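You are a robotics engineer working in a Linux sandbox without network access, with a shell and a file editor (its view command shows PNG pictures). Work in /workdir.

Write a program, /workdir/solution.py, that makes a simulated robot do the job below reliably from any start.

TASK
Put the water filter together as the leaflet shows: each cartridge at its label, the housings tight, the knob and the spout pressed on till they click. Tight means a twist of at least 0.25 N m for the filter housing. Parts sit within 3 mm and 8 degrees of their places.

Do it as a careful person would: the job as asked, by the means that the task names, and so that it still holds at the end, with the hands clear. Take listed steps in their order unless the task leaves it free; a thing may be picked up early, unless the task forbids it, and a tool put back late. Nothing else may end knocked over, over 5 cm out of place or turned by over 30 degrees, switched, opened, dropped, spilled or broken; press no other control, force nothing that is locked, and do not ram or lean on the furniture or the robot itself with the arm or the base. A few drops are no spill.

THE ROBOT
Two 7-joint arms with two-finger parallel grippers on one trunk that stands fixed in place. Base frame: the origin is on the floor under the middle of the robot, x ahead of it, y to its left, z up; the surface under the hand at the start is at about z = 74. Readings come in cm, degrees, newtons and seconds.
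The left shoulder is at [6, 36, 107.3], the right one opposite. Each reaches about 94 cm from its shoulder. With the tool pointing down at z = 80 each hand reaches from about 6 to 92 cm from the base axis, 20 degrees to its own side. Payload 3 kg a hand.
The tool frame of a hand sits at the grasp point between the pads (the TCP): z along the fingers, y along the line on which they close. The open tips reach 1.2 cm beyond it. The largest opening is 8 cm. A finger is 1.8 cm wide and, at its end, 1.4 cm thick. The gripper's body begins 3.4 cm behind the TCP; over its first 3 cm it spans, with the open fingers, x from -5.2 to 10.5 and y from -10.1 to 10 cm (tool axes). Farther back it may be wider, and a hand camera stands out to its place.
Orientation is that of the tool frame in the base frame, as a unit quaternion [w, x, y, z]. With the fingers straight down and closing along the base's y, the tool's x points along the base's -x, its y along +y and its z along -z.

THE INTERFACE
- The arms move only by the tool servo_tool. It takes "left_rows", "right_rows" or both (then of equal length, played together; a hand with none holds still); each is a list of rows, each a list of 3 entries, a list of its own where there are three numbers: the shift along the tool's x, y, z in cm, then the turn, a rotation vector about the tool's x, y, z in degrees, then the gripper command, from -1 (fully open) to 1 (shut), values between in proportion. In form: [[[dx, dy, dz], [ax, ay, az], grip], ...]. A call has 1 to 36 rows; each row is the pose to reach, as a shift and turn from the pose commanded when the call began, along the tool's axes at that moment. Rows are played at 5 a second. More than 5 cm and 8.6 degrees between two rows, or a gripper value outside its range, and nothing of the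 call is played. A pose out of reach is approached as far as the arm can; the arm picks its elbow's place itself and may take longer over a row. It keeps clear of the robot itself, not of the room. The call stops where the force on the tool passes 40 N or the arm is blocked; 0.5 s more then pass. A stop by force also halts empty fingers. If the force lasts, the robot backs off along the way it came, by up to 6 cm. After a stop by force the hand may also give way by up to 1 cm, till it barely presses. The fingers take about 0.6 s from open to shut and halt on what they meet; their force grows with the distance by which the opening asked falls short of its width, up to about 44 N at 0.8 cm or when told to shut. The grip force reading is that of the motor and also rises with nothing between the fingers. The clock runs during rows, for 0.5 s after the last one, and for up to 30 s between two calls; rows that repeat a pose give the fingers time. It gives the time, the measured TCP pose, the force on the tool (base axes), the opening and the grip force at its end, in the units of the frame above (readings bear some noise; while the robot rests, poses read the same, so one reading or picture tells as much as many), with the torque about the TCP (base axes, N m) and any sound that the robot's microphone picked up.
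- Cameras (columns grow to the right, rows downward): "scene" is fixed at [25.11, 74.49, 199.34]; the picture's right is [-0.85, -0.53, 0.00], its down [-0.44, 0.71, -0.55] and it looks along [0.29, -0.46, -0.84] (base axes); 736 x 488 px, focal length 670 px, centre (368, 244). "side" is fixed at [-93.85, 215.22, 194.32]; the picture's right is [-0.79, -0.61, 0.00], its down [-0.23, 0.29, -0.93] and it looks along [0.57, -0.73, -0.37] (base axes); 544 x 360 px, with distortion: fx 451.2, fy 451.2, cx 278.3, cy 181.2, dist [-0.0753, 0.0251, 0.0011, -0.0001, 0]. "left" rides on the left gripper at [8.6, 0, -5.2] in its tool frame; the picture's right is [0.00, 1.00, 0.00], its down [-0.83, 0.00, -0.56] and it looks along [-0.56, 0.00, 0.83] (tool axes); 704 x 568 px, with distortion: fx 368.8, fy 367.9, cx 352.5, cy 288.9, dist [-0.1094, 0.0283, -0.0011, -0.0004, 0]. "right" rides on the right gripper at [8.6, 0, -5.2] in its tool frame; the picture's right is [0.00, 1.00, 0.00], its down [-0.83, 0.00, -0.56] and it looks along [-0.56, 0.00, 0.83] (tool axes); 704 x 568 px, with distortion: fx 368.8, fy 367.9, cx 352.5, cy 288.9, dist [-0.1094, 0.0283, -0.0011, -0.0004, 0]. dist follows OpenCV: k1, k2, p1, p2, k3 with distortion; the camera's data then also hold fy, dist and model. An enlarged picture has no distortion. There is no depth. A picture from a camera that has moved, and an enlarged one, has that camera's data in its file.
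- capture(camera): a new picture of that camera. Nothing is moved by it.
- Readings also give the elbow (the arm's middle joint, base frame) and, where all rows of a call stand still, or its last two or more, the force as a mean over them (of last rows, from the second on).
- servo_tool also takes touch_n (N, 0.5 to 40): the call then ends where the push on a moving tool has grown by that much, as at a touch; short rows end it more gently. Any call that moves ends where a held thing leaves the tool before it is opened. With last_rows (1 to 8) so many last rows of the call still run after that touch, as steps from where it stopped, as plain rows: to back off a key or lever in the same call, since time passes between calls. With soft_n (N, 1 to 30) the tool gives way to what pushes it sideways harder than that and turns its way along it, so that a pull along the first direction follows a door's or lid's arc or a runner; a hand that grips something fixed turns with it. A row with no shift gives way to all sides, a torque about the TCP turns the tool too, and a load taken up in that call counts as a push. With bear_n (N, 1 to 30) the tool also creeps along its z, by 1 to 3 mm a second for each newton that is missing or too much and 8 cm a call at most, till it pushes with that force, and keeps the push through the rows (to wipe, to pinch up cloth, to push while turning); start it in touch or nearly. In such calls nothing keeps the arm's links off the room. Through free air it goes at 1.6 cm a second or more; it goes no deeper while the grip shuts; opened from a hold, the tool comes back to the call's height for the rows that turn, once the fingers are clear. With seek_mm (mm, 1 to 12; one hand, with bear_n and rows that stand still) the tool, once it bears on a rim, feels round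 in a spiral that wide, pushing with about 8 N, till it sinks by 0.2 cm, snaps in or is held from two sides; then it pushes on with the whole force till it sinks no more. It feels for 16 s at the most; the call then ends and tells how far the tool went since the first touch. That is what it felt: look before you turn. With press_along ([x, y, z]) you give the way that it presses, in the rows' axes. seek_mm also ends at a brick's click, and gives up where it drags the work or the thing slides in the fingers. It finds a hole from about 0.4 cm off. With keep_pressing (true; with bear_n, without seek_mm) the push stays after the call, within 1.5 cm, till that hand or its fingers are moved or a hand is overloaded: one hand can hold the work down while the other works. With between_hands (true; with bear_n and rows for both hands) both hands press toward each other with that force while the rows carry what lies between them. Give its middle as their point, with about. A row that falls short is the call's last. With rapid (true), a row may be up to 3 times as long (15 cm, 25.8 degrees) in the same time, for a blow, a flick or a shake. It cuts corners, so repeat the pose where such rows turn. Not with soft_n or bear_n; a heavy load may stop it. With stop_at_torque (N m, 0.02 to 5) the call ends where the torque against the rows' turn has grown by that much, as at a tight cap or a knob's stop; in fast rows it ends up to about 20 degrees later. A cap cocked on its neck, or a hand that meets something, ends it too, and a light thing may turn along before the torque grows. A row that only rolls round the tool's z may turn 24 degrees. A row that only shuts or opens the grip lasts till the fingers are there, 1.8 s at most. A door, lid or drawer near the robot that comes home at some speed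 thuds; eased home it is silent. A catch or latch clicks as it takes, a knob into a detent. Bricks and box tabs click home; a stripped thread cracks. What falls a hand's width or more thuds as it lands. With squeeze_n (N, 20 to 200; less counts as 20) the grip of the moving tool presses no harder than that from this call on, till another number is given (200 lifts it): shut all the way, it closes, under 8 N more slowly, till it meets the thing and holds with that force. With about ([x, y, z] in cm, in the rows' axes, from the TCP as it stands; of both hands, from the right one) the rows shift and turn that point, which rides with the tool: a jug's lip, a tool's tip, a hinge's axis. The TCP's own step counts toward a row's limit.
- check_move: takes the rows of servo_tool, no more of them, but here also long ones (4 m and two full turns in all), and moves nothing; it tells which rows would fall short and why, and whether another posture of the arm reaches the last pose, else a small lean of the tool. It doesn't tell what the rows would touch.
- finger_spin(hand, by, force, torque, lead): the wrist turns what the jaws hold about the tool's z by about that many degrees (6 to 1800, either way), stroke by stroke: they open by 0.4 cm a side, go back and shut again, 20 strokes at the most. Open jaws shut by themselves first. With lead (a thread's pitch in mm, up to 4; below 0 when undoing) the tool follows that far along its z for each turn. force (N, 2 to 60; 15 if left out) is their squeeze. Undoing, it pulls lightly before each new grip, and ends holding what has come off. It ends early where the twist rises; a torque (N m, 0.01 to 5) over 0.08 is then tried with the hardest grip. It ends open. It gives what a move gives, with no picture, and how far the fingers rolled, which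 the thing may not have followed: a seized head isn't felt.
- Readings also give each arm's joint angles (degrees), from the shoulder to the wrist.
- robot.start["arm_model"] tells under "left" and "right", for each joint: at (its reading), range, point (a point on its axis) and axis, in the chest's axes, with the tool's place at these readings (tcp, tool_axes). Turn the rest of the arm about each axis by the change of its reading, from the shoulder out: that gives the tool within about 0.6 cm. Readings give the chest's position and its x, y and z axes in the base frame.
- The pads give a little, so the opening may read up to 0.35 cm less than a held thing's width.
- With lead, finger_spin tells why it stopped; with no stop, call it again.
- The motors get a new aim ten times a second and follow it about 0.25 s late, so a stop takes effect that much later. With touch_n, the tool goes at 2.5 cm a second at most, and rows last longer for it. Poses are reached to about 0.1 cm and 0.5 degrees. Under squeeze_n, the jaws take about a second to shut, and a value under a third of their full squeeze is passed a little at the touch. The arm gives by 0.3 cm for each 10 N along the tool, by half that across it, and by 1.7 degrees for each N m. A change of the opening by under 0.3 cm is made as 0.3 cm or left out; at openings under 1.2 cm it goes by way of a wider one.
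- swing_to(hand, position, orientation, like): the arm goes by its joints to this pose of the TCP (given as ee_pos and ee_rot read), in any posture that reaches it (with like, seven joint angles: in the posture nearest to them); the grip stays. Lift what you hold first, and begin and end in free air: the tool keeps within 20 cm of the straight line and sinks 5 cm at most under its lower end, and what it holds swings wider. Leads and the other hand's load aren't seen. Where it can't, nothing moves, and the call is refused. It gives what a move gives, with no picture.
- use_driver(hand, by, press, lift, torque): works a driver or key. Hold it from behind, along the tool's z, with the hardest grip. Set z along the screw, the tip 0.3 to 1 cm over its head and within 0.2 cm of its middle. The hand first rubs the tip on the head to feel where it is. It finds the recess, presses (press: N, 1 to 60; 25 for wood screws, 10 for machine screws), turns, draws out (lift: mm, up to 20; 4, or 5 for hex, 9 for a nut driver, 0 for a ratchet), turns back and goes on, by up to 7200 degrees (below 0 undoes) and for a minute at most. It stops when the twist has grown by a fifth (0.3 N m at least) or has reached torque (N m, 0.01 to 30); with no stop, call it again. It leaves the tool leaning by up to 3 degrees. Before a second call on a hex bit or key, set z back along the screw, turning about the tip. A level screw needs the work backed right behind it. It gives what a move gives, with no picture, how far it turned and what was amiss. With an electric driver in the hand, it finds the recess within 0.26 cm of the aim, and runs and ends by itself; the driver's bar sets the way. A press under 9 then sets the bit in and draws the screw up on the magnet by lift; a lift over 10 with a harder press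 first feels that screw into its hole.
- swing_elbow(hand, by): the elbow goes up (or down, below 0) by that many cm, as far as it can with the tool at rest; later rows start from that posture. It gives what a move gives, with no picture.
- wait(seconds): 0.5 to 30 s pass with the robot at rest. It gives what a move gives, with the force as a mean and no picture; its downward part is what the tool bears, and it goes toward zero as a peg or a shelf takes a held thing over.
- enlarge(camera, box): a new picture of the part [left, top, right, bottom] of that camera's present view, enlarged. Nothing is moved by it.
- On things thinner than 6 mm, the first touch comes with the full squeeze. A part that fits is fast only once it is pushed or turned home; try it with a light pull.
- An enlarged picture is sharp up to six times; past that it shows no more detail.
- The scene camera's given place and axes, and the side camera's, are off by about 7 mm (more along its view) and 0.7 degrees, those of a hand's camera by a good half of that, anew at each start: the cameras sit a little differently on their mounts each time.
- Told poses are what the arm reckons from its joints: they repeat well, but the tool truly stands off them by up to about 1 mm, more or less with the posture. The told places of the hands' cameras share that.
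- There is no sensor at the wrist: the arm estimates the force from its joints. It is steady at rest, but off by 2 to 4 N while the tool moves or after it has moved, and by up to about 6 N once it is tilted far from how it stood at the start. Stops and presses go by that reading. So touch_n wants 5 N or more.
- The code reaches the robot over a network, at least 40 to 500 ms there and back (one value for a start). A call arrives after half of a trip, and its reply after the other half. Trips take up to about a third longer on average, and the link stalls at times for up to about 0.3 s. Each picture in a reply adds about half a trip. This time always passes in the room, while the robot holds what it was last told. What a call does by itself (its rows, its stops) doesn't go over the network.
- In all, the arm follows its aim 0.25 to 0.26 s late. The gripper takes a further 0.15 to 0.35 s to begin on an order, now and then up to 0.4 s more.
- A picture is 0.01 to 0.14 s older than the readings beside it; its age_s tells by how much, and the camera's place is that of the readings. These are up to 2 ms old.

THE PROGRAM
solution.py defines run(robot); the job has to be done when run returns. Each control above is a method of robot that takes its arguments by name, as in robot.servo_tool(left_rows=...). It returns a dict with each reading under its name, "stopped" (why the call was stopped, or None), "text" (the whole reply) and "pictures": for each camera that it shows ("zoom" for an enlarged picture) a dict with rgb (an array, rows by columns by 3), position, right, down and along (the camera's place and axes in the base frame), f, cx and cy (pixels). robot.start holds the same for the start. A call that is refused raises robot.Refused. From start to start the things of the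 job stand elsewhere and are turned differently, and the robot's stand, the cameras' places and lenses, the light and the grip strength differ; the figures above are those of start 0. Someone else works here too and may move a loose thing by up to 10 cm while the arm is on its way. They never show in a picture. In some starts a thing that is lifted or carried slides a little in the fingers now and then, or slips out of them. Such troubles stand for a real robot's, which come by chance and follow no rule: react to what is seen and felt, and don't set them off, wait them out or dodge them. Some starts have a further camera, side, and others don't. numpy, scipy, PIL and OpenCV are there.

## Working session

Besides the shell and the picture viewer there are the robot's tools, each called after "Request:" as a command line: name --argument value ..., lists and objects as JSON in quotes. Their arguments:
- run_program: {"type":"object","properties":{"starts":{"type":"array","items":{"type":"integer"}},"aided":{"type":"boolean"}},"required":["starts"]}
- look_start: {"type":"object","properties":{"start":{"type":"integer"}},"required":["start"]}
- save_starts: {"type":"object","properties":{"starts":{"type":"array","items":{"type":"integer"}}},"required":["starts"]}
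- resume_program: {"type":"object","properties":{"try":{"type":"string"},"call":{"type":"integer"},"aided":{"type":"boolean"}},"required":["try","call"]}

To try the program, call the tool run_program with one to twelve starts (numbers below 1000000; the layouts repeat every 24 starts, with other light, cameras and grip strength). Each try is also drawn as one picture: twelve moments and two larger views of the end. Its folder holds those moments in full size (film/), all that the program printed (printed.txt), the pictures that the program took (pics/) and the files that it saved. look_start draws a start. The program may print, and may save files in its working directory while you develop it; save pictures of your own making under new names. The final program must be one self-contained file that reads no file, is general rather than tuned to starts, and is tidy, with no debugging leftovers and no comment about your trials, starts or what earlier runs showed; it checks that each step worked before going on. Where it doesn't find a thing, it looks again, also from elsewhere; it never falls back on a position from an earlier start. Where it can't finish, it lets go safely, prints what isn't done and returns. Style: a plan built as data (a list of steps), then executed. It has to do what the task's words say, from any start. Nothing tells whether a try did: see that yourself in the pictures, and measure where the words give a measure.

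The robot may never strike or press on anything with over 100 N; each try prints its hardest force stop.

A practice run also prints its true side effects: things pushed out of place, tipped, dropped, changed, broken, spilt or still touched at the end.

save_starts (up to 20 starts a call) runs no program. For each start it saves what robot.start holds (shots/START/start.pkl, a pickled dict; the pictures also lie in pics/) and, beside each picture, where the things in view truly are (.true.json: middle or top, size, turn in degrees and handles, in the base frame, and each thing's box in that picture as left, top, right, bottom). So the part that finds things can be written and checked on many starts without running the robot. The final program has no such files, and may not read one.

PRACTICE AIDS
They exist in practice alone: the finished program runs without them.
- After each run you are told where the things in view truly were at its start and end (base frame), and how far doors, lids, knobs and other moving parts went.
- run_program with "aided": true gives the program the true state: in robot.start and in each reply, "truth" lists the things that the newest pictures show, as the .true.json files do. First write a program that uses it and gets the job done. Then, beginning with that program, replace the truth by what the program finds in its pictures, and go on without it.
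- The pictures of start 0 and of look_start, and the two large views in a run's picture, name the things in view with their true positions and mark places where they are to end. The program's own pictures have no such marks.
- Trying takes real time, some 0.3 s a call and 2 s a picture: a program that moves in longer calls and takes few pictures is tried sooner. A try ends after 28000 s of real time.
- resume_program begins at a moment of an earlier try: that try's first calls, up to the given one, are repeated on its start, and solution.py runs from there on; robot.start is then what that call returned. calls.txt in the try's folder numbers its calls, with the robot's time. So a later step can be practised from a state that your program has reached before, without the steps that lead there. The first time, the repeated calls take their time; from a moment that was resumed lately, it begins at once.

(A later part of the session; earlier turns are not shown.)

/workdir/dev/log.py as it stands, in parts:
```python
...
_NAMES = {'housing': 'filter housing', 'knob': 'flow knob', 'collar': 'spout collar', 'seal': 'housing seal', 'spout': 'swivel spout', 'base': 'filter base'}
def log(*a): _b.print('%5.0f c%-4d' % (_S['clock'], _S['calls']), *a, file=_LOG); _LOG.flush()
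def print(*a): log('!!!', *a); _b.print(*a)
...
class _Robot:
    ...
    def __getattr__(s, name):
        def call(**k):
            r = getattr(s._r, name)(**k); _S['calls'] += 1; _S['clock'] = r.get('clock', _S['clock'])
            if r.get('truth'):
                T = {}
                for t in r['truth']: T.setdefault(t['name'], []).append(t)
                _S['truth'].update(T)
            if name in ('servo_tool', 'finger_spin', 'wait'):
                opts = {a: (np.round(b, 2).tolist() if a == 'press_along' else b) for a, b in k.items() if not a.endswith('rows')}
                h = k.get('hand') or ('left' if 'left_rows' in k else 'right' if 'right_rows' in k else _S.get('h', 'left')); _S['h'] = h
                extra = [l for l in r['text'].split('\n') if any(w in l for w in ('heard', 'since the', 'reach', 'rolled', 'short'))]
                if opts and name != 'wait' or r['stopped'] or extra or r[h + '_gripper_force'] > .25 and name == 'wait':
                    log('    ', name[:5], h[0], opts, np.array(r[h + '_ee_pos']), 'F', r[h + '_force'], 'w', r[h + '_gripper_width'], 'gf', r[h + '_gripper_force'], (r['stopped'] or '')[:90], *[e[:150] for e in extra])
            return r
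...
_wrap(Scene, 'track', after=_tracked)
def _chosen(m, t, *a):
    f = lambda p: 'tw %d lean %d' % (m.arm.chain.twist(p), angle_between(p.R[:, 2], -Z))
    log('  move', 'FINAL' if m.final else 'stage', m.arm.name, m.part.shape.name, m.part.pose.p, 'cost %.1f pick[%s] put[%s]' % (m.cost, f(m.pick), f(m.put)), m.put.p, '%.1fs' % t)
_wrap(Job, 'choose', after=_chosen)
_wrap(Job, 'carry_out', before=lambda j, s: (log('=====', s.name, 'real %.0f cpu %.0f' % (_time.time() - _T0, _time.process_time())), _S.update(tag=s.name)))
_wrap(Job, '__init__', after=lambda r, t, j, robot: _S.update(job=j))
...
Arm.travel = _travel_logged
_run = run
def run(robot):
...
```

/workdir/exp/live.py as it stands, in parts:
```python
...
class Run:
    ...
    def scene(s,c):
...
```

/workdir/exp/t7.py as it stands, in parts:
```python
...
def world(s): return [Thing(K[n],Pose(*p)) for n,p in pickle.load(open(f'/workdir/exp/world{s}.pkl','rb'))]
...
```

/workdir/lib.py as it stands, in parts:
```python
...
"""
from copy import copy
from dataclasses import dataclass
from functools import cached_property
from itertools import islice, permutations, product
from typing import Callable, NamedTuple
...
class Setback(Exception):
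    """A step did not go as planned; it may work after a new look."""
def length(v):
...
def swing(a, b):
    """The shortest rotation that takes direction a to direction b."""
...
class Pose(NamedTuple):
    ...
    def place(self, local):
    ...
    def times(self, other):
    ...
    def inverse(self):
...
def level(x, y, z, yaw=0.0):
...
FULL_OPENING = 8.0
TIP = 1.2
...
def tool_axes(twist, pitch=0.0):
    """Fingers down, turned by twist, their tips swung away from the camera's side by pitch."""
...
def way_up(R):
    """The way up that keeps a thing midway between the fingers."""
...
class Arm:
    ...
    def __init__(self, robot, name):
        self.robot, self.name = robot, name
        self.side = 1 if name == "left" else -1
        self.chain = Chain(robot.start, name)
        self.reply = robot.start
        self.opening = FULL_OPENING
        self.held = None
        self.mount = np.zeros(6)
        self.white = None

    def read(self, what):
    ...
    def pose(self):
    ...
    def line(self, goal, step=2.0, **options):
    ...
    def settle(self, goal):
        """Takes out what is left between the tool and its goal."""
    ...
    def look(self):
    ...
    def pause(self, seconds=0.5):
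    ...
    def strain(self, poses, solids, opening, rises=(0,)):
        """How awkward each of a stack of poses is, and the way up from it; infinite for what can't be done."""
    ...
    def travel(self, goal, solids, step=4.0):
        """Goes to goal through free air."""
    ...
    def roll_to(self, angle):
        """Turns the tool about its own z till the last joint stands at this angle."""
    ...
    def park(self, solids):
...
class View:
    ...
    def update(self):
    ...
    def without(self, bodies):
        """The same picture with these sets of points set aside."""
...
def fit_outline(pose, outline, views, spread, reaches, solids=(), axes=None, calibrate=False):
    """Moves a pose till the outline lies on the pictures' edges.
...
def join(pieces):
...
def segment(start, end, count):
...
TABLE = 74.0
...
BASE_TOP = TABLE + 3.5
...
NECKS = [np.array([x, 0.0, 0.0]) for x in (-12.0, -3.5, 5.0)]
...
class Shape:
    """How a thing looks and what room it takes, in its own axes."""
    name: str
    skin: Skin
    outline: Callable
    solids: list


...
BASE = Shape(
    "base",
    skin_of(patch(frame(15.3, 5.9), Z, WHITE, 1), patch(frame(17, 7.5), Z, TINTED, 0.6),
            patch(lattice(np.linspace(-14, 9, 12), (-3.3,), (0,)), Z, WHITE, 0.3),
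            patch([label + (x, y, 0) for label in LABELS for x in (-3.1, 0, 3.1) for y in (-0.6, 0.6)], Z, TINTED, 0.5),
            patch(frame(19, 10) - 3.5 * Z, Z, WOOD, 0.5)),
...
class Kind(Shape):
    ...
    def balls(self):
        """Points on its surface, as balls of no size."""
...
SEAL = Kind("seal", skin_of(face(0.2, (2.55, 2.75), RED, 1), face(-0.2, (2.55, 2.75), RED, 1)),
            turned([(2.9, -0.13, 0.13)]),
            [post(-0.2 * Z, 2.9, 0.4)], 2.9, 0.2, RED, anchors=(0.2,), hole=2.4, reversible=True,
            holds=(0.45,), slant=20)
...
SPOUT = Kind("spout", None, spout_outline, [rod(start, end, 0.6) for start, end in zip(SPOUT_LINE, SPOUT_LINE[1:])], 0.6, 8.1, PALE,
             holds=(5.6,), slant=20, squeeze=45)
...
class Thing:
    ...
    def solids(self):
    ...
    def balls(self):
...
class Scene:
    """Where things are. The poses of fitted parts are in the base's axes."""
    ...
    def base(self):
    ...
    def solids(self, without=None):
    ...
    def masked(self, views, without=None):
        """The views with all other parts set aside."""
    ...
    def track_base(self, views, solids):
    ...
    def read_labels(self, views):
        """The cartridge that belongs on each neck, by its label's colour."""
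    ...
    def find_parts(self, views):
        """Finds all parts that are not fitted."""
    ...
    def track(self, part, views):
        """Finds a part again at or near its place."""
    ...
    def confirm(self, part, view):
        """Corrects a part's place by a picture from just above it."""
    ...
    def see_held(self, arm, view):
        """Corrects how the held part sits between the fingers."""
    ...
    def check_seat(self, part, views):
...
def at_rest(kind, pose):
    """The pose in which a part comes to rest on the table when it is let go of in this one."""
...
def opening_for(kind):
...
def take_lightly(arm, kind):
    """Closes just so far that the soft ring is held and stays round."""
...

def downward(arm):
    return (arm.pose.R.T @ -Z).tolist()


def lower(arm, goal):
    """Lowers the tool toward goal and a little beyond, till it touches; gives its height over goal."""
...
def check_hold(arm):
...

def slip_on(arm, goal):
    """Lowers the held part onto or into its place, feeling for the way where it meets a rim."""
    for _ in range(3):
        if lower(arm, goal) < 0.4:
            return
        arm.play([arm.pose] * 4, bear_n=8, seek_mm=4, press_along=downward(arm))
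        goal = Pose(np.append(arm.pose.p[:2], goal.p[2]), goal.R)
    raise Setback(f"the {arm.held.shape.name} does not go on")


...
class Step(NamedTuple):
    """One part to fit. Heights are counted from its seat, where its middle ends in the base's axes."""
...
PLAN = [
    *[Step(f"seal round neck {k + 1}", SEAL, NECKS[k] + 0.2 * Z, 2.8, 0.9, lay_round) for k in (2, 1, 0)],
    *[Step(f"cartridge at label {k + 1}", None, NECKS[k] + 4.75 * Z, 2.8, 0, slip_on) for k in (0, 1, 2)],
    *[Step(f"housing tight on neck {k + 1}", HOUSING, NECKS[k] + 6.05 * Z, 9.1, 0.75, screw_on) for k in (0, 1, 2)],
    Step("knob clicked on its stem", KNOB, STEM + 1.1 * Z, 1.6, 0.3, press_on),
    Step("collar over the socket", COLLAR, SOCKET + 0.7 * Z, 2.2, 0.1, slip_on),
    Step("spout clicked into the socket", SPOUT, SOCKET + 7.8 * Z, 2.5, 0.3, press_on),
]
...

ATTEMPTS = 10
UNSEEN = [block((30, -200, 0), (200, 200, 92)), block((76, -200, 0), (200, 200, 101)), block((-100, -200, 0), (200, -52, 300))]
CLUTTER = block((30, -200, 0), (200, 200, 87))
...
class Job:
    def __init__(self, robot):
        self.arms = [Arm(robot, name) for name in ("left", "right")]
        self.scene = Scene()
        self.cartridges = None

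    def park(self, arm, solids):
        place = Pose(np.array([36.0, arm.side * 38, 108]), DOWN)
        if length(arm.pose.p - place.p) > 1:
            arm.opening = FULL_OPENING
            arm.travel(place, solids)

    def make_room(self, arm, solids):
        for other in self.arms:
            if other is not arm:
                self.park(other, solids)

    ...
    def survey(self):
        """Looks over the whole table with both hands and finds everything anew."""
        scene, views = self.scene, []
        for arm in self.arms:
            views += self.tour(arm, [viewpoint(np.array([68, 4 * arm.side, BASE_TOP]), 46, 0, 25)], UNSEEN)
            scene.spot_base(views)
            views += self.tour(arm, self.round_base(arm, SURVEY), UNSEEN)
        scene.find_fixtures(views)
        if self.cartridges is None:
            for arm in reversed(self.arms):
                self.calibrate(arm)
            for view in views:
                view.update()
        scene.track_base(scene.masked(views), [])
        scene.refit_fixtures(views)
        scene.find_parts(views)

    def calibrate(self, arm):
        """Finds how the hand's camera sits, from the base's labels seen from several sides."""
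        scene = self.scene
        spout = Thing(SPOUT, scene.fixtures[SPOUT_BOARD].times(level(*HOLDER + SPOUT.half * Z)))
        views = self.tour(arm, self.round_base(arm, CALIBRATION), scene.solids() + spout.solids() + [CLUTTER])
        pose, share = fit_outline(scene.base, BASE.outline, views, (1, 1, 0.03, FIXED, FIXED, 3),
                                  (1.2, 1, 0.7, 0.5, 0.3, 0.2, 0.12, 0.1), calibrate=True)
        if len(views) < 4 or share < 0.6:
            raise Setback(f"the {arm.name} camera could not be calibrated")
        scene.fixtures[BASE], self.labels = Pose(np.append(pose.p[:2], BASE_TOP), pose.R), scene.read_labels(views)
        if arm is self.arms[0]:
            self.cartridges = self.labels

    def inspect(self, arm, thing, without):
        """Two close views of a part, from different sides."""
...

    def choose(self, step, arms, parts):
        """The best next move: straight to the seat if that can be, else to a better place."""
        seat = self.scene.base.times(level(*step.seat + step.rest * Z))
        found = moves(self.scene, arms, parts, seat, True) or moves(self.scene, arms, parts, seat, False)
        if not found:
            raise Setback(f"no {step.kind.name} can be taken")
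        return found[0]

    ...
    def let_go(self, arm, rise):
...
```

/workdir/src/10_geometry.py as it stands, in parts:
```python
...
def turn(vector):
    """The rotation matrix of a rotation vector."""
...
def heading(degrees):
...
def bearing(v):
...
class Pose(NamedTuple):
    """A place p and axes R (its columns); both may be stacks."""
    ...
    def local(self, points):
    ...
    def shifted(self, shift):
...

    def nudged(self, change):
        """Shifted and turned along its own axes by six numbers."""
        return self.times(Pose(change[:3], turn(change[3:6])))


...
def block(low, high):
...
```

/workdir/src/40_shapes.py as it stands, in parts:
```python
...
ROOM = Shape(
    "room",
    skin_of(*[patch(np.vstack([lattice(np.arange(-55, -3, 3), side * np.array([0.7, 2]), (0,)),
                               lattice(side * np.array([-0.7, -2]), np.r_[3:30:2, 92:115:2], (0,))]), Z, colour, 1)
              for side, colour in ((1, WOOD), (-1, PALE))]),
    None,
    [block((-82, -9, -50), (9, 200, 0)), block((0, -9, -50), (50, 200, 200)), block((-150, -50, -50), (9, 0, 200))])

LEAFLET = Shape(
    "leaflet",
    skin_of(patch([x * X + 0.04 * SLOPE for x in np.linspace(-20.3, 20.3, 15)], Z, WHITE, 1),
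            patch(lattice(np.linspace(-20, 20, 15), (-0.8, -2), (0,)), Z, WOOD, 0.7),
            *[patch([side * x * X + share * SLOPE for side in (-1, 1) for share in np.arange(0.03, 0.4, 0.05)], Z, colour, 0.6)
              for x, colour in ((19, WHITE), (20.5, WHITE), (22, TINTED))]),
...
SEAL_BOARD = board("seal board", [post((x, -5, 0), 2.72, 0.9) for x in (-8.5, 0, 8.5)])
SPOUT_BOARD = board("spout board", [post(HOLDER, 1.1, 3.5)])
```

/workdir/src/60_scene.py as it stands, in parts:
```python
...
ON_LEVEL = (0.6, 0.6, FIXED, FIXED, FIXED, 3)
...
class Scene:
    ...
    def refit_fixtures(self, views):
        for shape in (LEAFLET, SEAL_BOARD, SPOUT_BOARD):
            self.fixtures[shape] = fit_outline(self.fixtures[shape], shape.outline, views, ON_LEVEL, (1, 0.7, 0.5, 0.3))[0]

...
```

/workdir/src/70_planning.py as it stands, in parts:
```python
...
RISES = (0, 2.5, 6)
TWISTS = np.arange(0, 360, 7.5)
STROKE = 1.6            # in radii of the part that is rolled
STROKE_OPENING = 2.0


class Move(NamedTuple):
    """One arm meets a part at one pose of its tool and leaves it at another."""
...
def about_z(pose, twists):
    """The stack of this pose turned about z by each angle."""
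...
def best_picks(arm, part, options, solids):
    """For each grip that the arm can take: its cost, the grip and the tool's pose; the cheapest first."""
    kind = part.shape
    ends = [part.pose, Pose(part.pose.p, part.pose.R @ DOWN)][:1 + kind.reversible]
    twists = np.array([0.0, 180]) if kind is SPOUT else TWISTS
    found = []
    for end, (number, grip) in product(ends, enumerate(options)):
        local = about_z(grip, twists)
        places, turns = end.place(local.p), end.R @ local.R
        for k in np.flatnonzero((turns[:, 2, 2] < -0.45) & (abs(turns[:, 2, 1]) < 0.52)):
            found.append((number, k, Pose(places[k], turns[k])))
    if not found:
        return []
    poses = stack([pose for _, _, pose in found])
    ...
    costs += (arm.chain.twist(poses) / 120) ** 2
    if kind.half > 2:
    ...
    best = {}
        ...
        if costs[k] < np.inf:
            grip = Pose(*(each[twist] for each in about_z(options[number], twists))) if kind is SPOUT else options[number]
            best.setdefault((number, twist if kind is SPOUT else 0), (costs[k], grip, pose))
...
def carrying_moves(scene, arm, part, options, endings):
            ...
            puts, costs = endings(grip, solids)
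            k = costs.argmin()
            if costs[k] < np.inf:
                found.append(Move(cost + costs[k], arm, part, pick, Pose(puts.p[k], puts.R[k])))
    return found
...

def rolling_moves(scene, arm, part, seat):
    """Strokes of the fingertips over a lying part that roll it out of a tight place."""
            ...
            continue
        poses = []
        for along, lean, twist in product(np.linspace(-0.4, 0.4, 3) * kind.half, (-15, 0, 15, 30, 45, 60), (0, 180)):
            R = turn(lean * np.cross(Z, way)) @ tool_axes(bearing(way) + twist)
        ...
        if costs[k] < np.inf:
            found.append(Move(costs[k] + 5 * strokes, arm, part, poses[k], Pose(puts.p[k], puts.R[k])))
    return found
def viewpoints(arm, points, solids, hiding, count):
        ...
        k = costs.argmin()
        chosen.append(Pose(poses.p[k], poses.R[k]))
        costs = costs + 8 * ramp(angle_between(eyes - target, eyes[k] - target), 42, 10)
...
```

View /workdir/v/a.png

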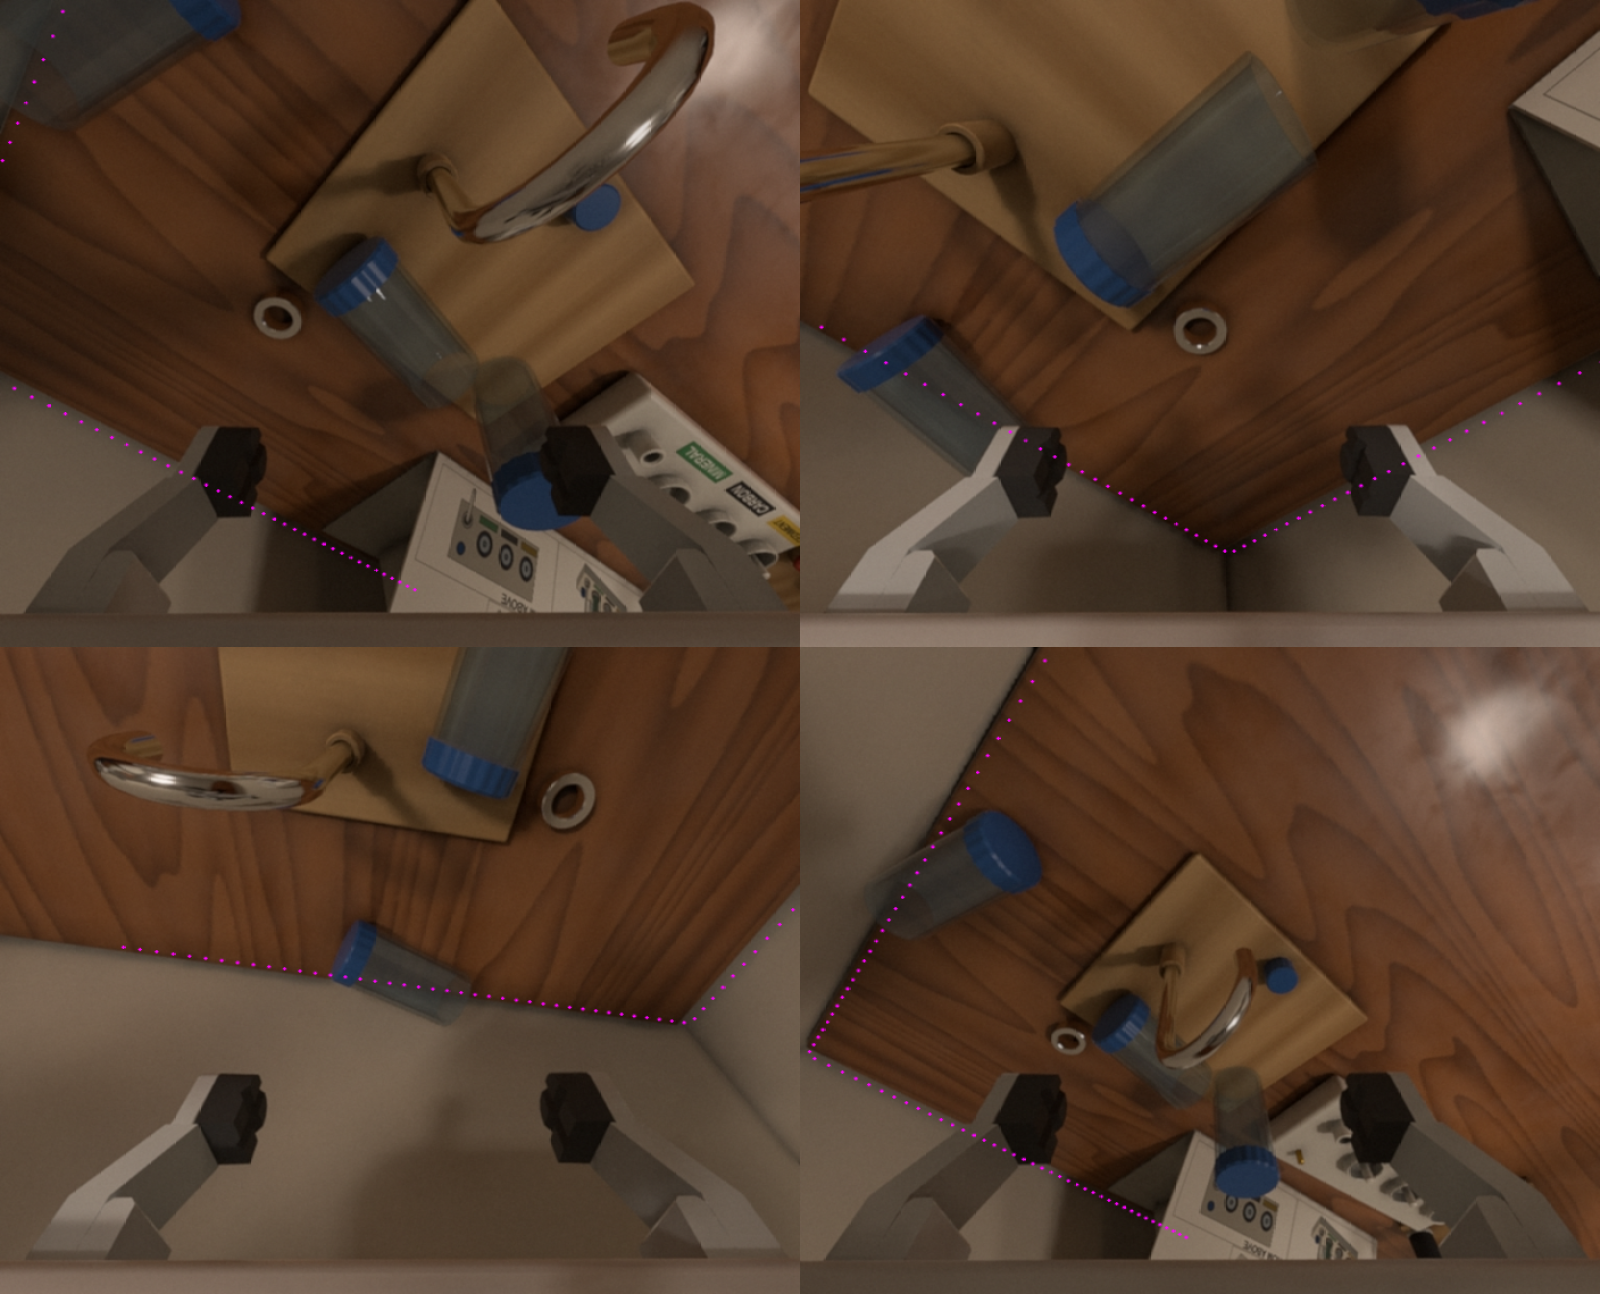

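```bash
cd /workdir; python3 - <<'E'
p='src/70_planning.py'; s=open(p).read()
a=s.index("        poses = []\n        for along, lean, twist"); b=s.index("        k = costs.argmin()\n        if costs[k] < np.inf:\n            found.append(Move(costs[k] + 5")
s=s[:a]+'''        picks = fingertips_at(part.pose.p + kind.radius * (0.95 * Z - 0.3 * way) + np.outer((-0.4, 0, 0.4), kind.half * axis))
        puts = picks.shifted(STROKE * kind.radius * way)
        costs = arm.strain(picks, solids, 0, RISES) + 2 * abs(picks.R[:, :, 1] @ way) + abs(part.pose.local(picks.p)[:, 2]) / 2
        live = costs < np.inf
        costs[live] += arm.strain(Pose(puts.p[live], puts.R[live]), solids, 0, RISES) if live.any() else 0
'''+s[b:]
s=s.replace("found.append(Move(costs[k] + 5 * strokes, arm, part, poses[k], Pose(puts.p[k], puts.R[k])))","found.append(Move(costs[k] + 5 * strokes, arm, part, picks.item(k), puts.item(k)))")
s=s.replace("def rolling_moves(",'''def fingertips_at(points):
    """The stack of tool poses, leaning and turned in many ways, that put the lowest corner of the shut fingers at these points."""
    leans = [0 * Z] + [lean * heading(side) for lean in (20, 35, 50) for side in range(0, 360, 30)]
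    turns = np.array([turn(lean) @ tool_axes(twist) for lean, twist in product(leans, TWISTS[::2])])
    corners = (turns @ (np.tanh(-10 * turns[:, 2]) * (0.9, 1.3, TIP))[..., None])[..., 0]
    return Pose(np.vstack([point - corners for point in points]), np.tile(turns, (len(points), 1, 1)))


def rolling_moves(''')
s=s.replace("STROKE_OPENING = 2.0\n","")
s=s.replace("Pose(puts.p[k], puts.R[k])","puts.item(k)").replace("Pose(puts.p[live], puts.R[live])","puts.item(live)").replace("Pose(poses.p[k], poses.R[k])","poses.item(k)")
s=s.replace("Pose(*(each[twist] for each in about_z(options[number], twists)))","about_z(options[number], twists).item(twist)")
open(p,'w').write(s)
p='src/10_geometry.py'; s=open(p).read()
s=s.replace('''    def nudged(self''','''    def item(self, index):
        return Pose(self.p[index], self.R[index])

    def nudged(self''')
open(p,'w').write(s)
p='src/40_shapes.py'; s=open(p).read()
s=s.replace('''    None,
    [block((-82, -9, -50), (9, 200, 0)), block((0, -9, -50), (50, 200, 200)), block((-150, -50, -50), (9, 0, 200))])''','''    lambda eye: join([segment(-55 * X, 0 * X, 40), segment(0 * Y, 118 * Y, 80)]),
    [block((-82, -9, -50), (9, 200, 0)), block((0.8, -9, -50), (50, 200, 200)), block((-150, -50, -50), (9, -0.8, 200))])''')
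open(p,'w').write(s)
p='src/60_scene.py'; s=open(p).read()
s=s.replace("for shape in (LEAFLET, SEAL_BOARD, SPOUT_BOARD):\n","for shape in (ROOM, LEAFLET, SEAL_BOARD, SPOUT_BOARD):\n")
open(p,'w').write(s)
E
./build.sh; cd exp; export OMP_NUM_THREADS=1 OPENBLAS_NUM_THREADS=1; python3 t10.py 24 | grep hous; python3 - <<'E'
from t7 import *
for s in range(24,36):
    V,T,b=scene(s,('first','survey'))
    W=world(s); room=[w for w in W if w.shape is ROOM][0].pose
    p,sh=fit_outline(room,ROOM.outline,V,ON_LEVEL,(1,.7,.5,.3))
    print(s,room.p,p.p-room.p,'yaw %.2f share %.2f'%(bearing(p.R[:,0]),sh),p.p-b.p)
E
```

```text
  0.2s to_seat right housing [ 73. -19.  81.] cost 0.0 pick[tw    0 lean  0] put[tw    6 lean  0] at [68.  8. 84.] tilt 0
  2.3s o_table right housing [ 73. -31.  78.] cost 10.9 pick[tw   80 lean 24] put[tw  -75 lean 70] at [48.  0. 80.] tilt 0
  0.2s to_seat left housing [48.  0. 80.] cost 0.0 pick[tw    0 lean  0] put[tw    6 lean  0] at [67. 16. 84.] tilt 0
  2.8s g_moves right housing [ 72. -53.  77.] cost 14.5 pick[tw  -75 lean 50] put[tw  -75 lean 50] at [ 73. -48.  77.] tilt 90
  2.5s g_moves right housing [ 72. -51.  77.] cost 7.4 pick[tw  -75 lean 34] put[tw  -75 lean 34] at [ 74. -46.  77.] tilt 90
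  0.7s o_table right housing [ 73. -48.  77.] cost 14.1 pick[tw  -17 lean 24] put[tw  -45 lean 70] at [48. -0. 80.] tilt 0
  0.2s to_seat left housing [48. -0. 80.] cost 0.0 pick[tw    0 lean  0] put[tw    6 lean  0] at [69. -0. 84.] tilt 0
24 [104.65 -55.93  74.  ] [-1.16 -0.39 -0.  ] yaw 0.33 share 0.52 [ 34.84 -60.89  -3.58]
25 [110.12 -61.47  74.  ] [0.74 0.05 0.  ] yaw -0.01 share 0.30 [ 36.74 -60.45  -3.66]
26 [103.89 -71.6   74.  ] [-0.82  0.21 -0.  ] yaw -0.05 share 0.62 [ 35.18 -60.29  -3.54]
27 [101.73 -60.52  74.  ] [ 1.44 -0.68 -0.  ] yaw 0.05 share 0.62 [ 37.44 -61.18  -3.52]
28 [102.59 -61.74  74.  ] [ 0.4   0.43 -0.  ] yaw -0.05 share 0.61 [ 36.4  -60.07  -3.54]
29 [100.74 -71.56  74.  ] [-0.15  0.46 -0.  ] yaw 0.12 share 0.32 [ 35.85 -60.04  -3.44]
30 [103.96 -60.53  74.  ] [-0.89 -0.86 -0.  ] yaw -0.10 share 0.60 [ 35.11 -61.36  -3.53]
31 [104.58 -61.11  74.  ] [-1.53 -0.2  -0.  ] yaw -0.14 share 0.60 [ 34.47 -60.7   -3.51]
32 [101.02 -55.7   74.  ] [-0.12 -0.44 -0.  ] yaw 0.10 share 0.31 [ 35.88 -60.94  -3.53]
33 [108.22 -66.4   74.  ] [-0.08  0.3  -0.  ] yaw 0.11 share 0.58 [ 35.92 -60.2   -3.51]
34 [ 99.49 -72.16  74.  ] [0.74 0.75 0.  ] yaw -0.07 share 0.28 [ 36.74 -59.75  -3.57]
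35 [105.13 -61.36  74.  ] [-0.28  0.09 -0.  ] yaw 0.01 share 0.29 [ 35.72 -60.41  -3.54]
```

```bash
cd /workdir; python3 - <<'E'
p='src/90_job.py'; s=open(p).read()
a=s.index("    def park(self, arm, solids):"); b=s.index("    def make_room")
s=s[:a]+s[b:]
s=s.replace("self.park(other, solids)","other.park(solids)")
s=s.replace("ATTEMPTS = 10\n","SETBACKS = 6\nMOVES = 12\n")
s=s.replace('''        self.cartridges = None

''','''        self.cartridges = None
        self.lost = True

''',1)
s=s.replace('''            for arm in reversed(self.arms):
                self.calibrate(arm)
''','''            self.cartridges = scene.read_labels(self.calibrate(self.arms[1]) + self.calibrate(self.arms[0]))
''')
s=s.replace('''        scene.find_parts(views)
''','''        scene.find_parts(views)
        self.lost = False
''')
s=s.replace('''        scene.fixtures[BASE], self.labels = Pose(np.append(pose.p[:2], BASE_TOP), pose.R), scene.read_labels(views)
        if arm is self.arms[0]:
            self.cartridges = self.labels
''','''        scene.fixtures[BASE] = Pose(np.append(pose.p[:2], BASE_TOP), pose.R)
        return views
''')
a=s.index("    def choose(")
s=s[:a]+'''    def kind_for(self, step):
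        return step.kind or self.cartridges[np.argmin(length(np.array(NECKS) - step.seat))]

    def choose(self, steps, arms, parts):
        """The best next move: to a step's seat if that can be, else toward a better grip."""
        ways = ((moves_to_seat, self.fit), (moves_to_table, self.set_down), (rolling_moves, self.roll))
        for (planner, make), step in product(ways, steps):
            seat = self.scene.base.times(level(*step.seat + step.rest * Z))
            found = [move for arm, part in product(arms, parts) if part.shape is self.kind_for(step)
                     for move in planner(self.scene, arm, part, seat)]
            if found:
                return make, min(found, key=lambda move: move.cost), step
        raise Setback("no part for it can be taken")

    def reach(self, move, opening):
        """Goes over the part and sees that it is still there; gives the tool's pose at it."""
        arm, part = move.arm, move.part
        grip = part.pose.inverse().times(move.pick)
        arm.opening = opening
        arm.travel(move.pick.shifted(RISES[-1] * way_up(move.pick.R)), self.scene.solids())
        self.scene.confirm(part, arm.look())
        return part.pose.times(grip)

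    def take(self, move):
        """Goes to the part and grips it."""
        arm, part, kind = move.arm, move.part, move.part.shape
        pick = self.reach(move, opening_for(kind))
        if not arm.line(pick.shifted(1.5 * way_up(pick.R)), step=0.5, touch_n=9) or not arm.line(pick, step=0.4, touch_n=7):
            raise Setback(f"the fingers met something on their way to the {kind.name}")
        arm.settle(pick)
        (take_lightly if kind is SEAL else take_firmly)(arm, kind)
        held = arm.pose.inverse().times(part.pose)
        arm.held, arm.source = Thing(kind, held.shifted(-held.p[1] * Y)), arm.pose
        self.scene.loose.remove(part)

    def lift(self, arm):
        arm.line(arm.pose.shifted((4.5 if arm.held.shape is SPOUT else 2.5) * way_up(arm.pose.R)), step=0.5)
        check_hold(arm)

    def line_up(self, arm, put, step):
        """Brings the held part right over its seat, by pictures of both; gives the tool's pose at the seat."""
        scene = self.scene
        seat, hover = level(*step.seat + step.rest * Z), (step.entry - step.rest + 1.5) * Z
        goal = scene.base.times(aim(arm, put, seat))
        arm.travel(goal.shifted(hover), scene.solids(), step=2.5)
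        for _ in range(4):
            view = arm.look()
            scene.see_held(arm, view)
            scene.track_base([view if arm.held.shape.hole else view.without([arm.pose.place(arm.held.balls[:, :3])])], scene.solids())
            goal = scene.base.times(aim(arm, put, seat))
            off = length(goal.shifted(hover).p - arm.pose.p)
            arm.line(goal.shifted(hover), step=1)
            if off < 0.4:
                break
        arm.settle(goal.shifted(hover))
        return goal

    def fit(self, move, step):
        """Takes the part, fits it and sees that it sits."""
        arm = move.arm
        put = self.scene.base.inverse().times(move.put)
        self.take(move)
        self.lift(arm)
        step.fit(arm, self.line_up(arm, put, step))
        let_go(arm, step.entry + 3)
        self.check(arm, step)

    def set_down(self, move, step):
        """Takes the part and sets it on the table, to be taken anew."""
        arm, scene = move.arm, self.scene
        target = move.put.times(move.pick.inverse()).times(move.part.pose)
        self.take(move)
        self.lift(arm)
        arm.travel(move.put.shifted(3 * Z), scene.solids(), step=2.5)
        scene.see_held(arm, arm.look())
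        goal = aim(arm, move.put, target)
        arm.line(goal.shifted(1.5 * Z), step=1)
        lower(arm, goal)
        scene.loose.append(Thing(move.part.shape, at_rest(move.part.shape, arm.pose.times(arm.held.pose))))
        let_go(arm, RISES[-1])

    def roll(self, move, step):
        """Rolls a lying part a little way under the shut fingers."""
        arm, stroke = move.arm, move.put.p - move.pick.p
        pick = self.reach(move, 0)
        arm.line(pick.shifted(1.5 * way_up(pick.R)), step=1)
        arm.line(pick.shifted(-0.5 * Z), step=0.3, touch_n=5)
        arm.line(arm.pose.shifted(stroke), step=0.25, bear_n=6, press_along=downward(arm))
        arm.line(arm.pose.shifted(4 * Z), step=0.5)
        move.part.pose = move.part.pose.shifted(stroke / 2)

    def check(self, arm, step):
        """Sees that the part is at its seat."""
        scene = self.scene
        part = Thing(self.kind_for(step), level(*step.seat))
        scene.fitted.append(part)
        seen = Thing(part.shape, scene.base.times(part.pose))
        views = self.inspect(arm, seen, part)
        scene.fitted.remove(part)
        scene.track_base(scene.masked(views), scene.solids() + seen.solids())
        scene.check_seat(part, views)
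        scene.fitted.append(part)
        self.done.append(step.name)

    def advance(self, steps):
        """Makes one move toward these steps."""
        if self.lost:
            self.survey()
        _, move, _ = self.choose(steps, self.arms, self.scene.loose)
        self.scene.track(move.part, self.inspect(move.arm, move.part, move.part))
        make, move, step = self.choose(steps, [move.arm], [move.part])
        make(move, step)

    def recover(self):
        """Puts back what a hand holds and gets the hands clear of the table."""
        self.lost = True
        for arm in self.arms:
            if arm.held:
                with suppress(Setback):
                    check_hold(arm)
                    arm.travel(arm.source.shifted(4.5 * Z), self.scene.solids(), step=2.5)
                    lower(arm, arm.source)
                let_go(arm, RISES[-1])
            elif arm.pose.p[2] < 92:
                arm.grip(min(arm.width + 1.2, FULL_OPENING))
                arm.line(arm.pose.shifted(4 * way_up(arm.pose.R)), step=1.2)

    def carry_out(self, panel):
        """Does the steps of one panel of the leaflet, in any order; tells whether all are done."""
        setbacks = 0
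        for _ in range(MOVES * len(panel)):
            steps = [step for step in panel if step.name not in self.done]
            if not steps or setbacks >= SETBACKS:
                break
            try:
                self.advance(steps)
            except Setback as setback:
                print(f"{steps[0].name}: {setback}")
                setbacks += 1
                self.recover()
        return all(step.name in self.done for step in panel)


def run(robot):
    job = Job(robot)
    for _, panel in groupby(PLAN, key=lambda step: step.panel):
        if not job.carry_out(list(panel)):
            print("Not done:", "; ".join(step.name for step in PLAN if step.name not in job.done))
            break
    for arm in job.arms:
        with suppress(Setback):
            arm.park(job.scene.solids() or UNSEEN)
'''
s=s.replace("        self.lost = True\n\n    def make_room","        self.lost = True\n        self.done = []\n\n    def make_room")
open(p,'w').write(s)

p='src/80_fitting.py'; s=open(p).read()
s=s.replace('''def downward(arm):''','''def let_go(arm, rise):
    opening, arm.held = opening_for(arm.held.shape) - 0.3, None
    arm.grip(max(opening, arm.width))
    arm.line(arm.pose.shifted(rise * way_up(arm.pose.R)), step=1.2)
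    if arm.untwisted is not None:
        arm.roll_to(arm.untwisted)
        arm.untwisted = None


def aim(arm, put, target):
    """The tool's pose near put that brings the held part's axis and middle to target's."""
    axis = put.R @ arm.held.pose.R[:, 2]
    R = swing(axis, np.sign(axis @ target.R[:, 2]) * target.R[:, 2]) @ put.R
    return Pose(target.p - R @ arm.held.pose.p, R)


def downward(arm):''')
s=s.replace('''    slip_on(arm, goal)
    for _ in range(4):
        arm.reply''','''    slip_on(arm, goal)
    arm.untwisted = arm.read("joint angles")[6]
    for _ in range(4):
        arm.reply''')
s=s.replace('''    name: str
    kind: Kind ''','''    panel: int          # on the leaflet
    name: str
    kind: Kind ''')
s=s.replace('Step(f"seal','Step(2, f"seal').replace('Step(f"cartridge','Step(3, f"cartridge').replace('Step(f"housing','Step(4, f"housing').replace('Step("knob','Step(5, "knob').replace('Step("collar','Step(6, "collar').replace('Step("spout','Step(7, "spout')
open(p,'w').write(s)
p='src/20_arm.py'; s=open(p).read()
s=s.replace("        self.held = None\n","        self.held = self.source = self.untwisted = None\n")
open(p,'w').write(s)
p='src/00_head.py'; s=open(p).read()
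s=s.replace("from copy import copy","from contextlib import suppress\nfrom copy import copy").replace("import islice,","import groupby, islice,")
open(p,'w').write(s)
p='dev/log.py'; s=open(p).read()
s=s.replace('''def _chosen(m, t, *a):
''','''def _chosen(r, t, *a):
    make, m, step = r
''').replace("'FINAL' if m.final else 'stage'","make.__name__, step.name[-1]")
s=s.replace("lambda j, s: (log('=====', s.name, 'real %.0f cpu %.0f' % (_time.time() - _T0, _time.process_time())), _S.update(tag=s.name))","lambda j, s: (log('=====', s[0].name, 'real %.0f cpu %.0f' % (_time.time() - _T0, _time.process_time())), _S.update(tag=s[0].name))")
s=s.replace("            if name in ('servo_tool'","            if name in ('swing_elbow', 'swing_to'): log('    ', name, k['hand'], np.round(r[k['hand'] + '_joint angles']), r['stopped'] or '')\n            if name in ('servo_tool'")
open(p,'w').write(s)
E
cat > dev/t_exp1.py <<'E'

SETBACKS = 2
_check_seat = Scene.check_seat
def _lax(scene, part, views):
    try: _check_seat(scene, part, views)
    except Setback as e: log('LAX', e)
Scene.check_seat = _lax
def tr(name, p):
    c = _S['truth'].get(_NAMES.get(name, name), [])
    if not c: return None
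    t = min(c, key=lambda t: length(np.array(t['centre']) - p)); return t['centre'], t['tilt']
def snap(arm, tag):
    v = arm.look(); cv2.imwrite('s%04d_%s.jpg' % (v.number, tag), np.clip((v.rgb - 5) * (200 / np.percentile(v.rgb, 98)), 0, 255).astype('u1')[:, :, ::-1]); return v
def st(arm, tag): log('   >', tag, arm.pose.p, 'w', arm.width, 'gf', arm.read('gripper_force'), 'F', arm.read('force'), tr('seal', arm.pose.p))
def cage(arm, job, neck, twist):
    R = tool_axes(twist); arm.opening = 8
    arm.travel(Pose(neck + 6 * Z, R), job.scene.solids()); snap(arm, 'precage')
    arm.line(Pose(neck + 3 * Z, R), step=1); arm.line(Pose(neck + 1.35 * Z, R), step=.4, touch_n=7); st(arm, 'cage down')
    for o in (7.2, 6.7, 6.3, 5.9): arm.grip(o); st(arm, 'cage %.1f' % o)
    arm.grip(6.8); arm.line(Pose(neck + 6 * Z, R), step=1); st(arm, 'caged')
def seal_test(job):
    sc = job.scene; arm = job.arms[0]
    seals = sorted([p for p in sc.loose if p.shape is SEAL], key=lambda p: -p.pose.p[1])
    for k, part in enumerate(seals):
      try:
        log('######## seal', k)
        sc.track(part, job.inspect(arm, part, part)); R = tool_axes(0); c = part.pose.p
        neck = sc.base.place(NECKS[k])
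        if k == 0:      # light hold, set on the table, then squash there
            job.take(Move(0, arm, part, Pose(c + .45 * Z, R), None)); job.lift(arm); st(arm, 'lifted')
            c = np.array([50, 14, TABLE + .2]); arm.travel(Pose(c + 3 * Z, R), sc.solids(), 2.5); snap(arm, 'carried'); st(arm, 'carried')
            arm.line(Pose(c + 1.1 * Z, R), step=.4, touch_n=7); let_go(arm, 6); part = Thing(SEAL, level(*c)); sc.loose.append(part)
            sc.track(part, job.inspect(arm, part, part)); c = part.pose.p
            pick = job.reach(Move(0, arm, part, Pose(c + 1.05 * Z, R), None), 6.8)
            arm.line(pick.shifted(1 * Z), step=1); arm.line(pick.shifted(-.4 * Z), step=.15, touch_n=5); st(arm, 'touch')
            arm.line(arm.pose.shifted(.12 * Z)); st(arm, 'eased')
        else:           # tips level with the ring's underside, lift it just clear of the peg, squash
            pick = job.reach(Move(0, arm, part, Pose(c + (.95 if k == 1 else .85) * Z, R), None), 6.7)
            arm.line(pick, step=.5); arm.settle(pick); take_lightly(arm, SEAL); st(arm, 'light')
            arm.line(pick.shifted(.55 * Z), step=.15); st(arm, 'raised')
        sc.loose.remove(part)
        if k == 2:
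            for o in (5.3, 4.8, 4.3, 3.8, 3.3, 2.9): arm.grip(o); st(arm, 'squash %.1f' % o)
        arm.grip(0, squeeze_n=20); arm.pause(); st(arm, 'squashed'); snap(arm, 'squashed')
        arm.line(arm.pose.shifted(2.5 * Z), step=.5); st(arm, 'lifted'); snap(arm, 'lifted')
        if arm.width < 1: arm.grip(8); continue
        arm.travel(Pose(neck + 6 * Z, R), sc.solids(), 2.5); st(arm, 'over'); snap(arm, 'over')
        arm.line(Pose(neck + 2.7 * Z, R), step=.4, touch_n=7); st(arm, 'down')
        for o in ((3, 3.5, 4, 4.5, 5, 5.4, 5.8, 6.6) if k != 1 else (5.8, 6.6)): arm.grip(o); st(arm, 'open %.1f' % o)
        arm.line(Pose(neck + 6 * Z, R), step=1); log('neck', neck); st(arm, 'released')
        cage(arm, job, neck, 0); cage(arm, job, neck, 75); snap(arm, 'end'); st(arm, 'end')
      except Setback as e:
        log('SETBACK', e); job.recover()
def light_stats(job):
    sc = job.scene; arm = job.arms[0]; R = tool_axes(0)
    for part, hold in zip([p for p in sc.loose if p.shape is SEAL], (.25, .45, .7)):
      try:
        sc.track(part, job.inspect(arm, part, part))
        for o in (5.80, 5.78, 5.79, 5.77, 5.78, 5.76, 5.75, 5.73):
            pick = job.reach(Move(0, arm, part, Pose(part.pose.p + hold * Z, R), None), 6.7)
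            arm.line(pick, step=.7); arm.settle(pick); arm.grip(o); rec = []
            def note(): t = tr('seal', arm.pose.p); rec.append('%.2f/%.1f/%.1f' % (arm.width, arm.read('gripper_force'), arm.pose.p[2] - t[0][2]))
            note(); arm.pause(); note()
            if arm.read('gripper_force') < 15:
                arm.line(pick.shifted(.7 * Z), step=.25); note()
                for _ in range(3): arm.pause(2.5); note()
                arm.line(pick, step=.3)
            log('#### hold %.2f cmd %.2f' % (hold, o), *rec); arm.grip(6.7); arm.line(pick.shifted(6 * Z), step=1.2)
      except Setback as e:
        log('SETBACK', e); job.recover()
def _run(robot):
    global PLAN
    job = Job(robot); job.survey(); x, y, _ = job.scene.base.p
    mode = min({'seal': (65.7, 0), 'light': (68, -11), 'roll': (68.6, 4.6), 'last': (64.8, -11), 'last2': (65, 5)}.items(), key=lambda m: np.hypot(m[1][0] - x, m[1][1] - y))[0]
    log('MODE', mode)
    if mode == 'seal': seal_test(job)
    elif mode == 'light': light_stats(job); seal_test(job)
    elif mode == 'roll':
        job.carry_out(PLAN[6:9])
        for s in PLAN[9:]: job.carry_out([s])
    else:
        for s in PLAN[9:]: job.carry_out([s])
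    for arm in job.arms: arm.park(job.scene.solids())
E
sed -i 's/^_run = run$/_run = run/' dev/log.py; ./build.sh dev/log.py dev/t_exp1.py; python3 -c "import ast;ast.parse(open('solution.py').read())"; python3 -m pyflakes lib.py 2>/dev/null | head
```

```text
(no output)
```

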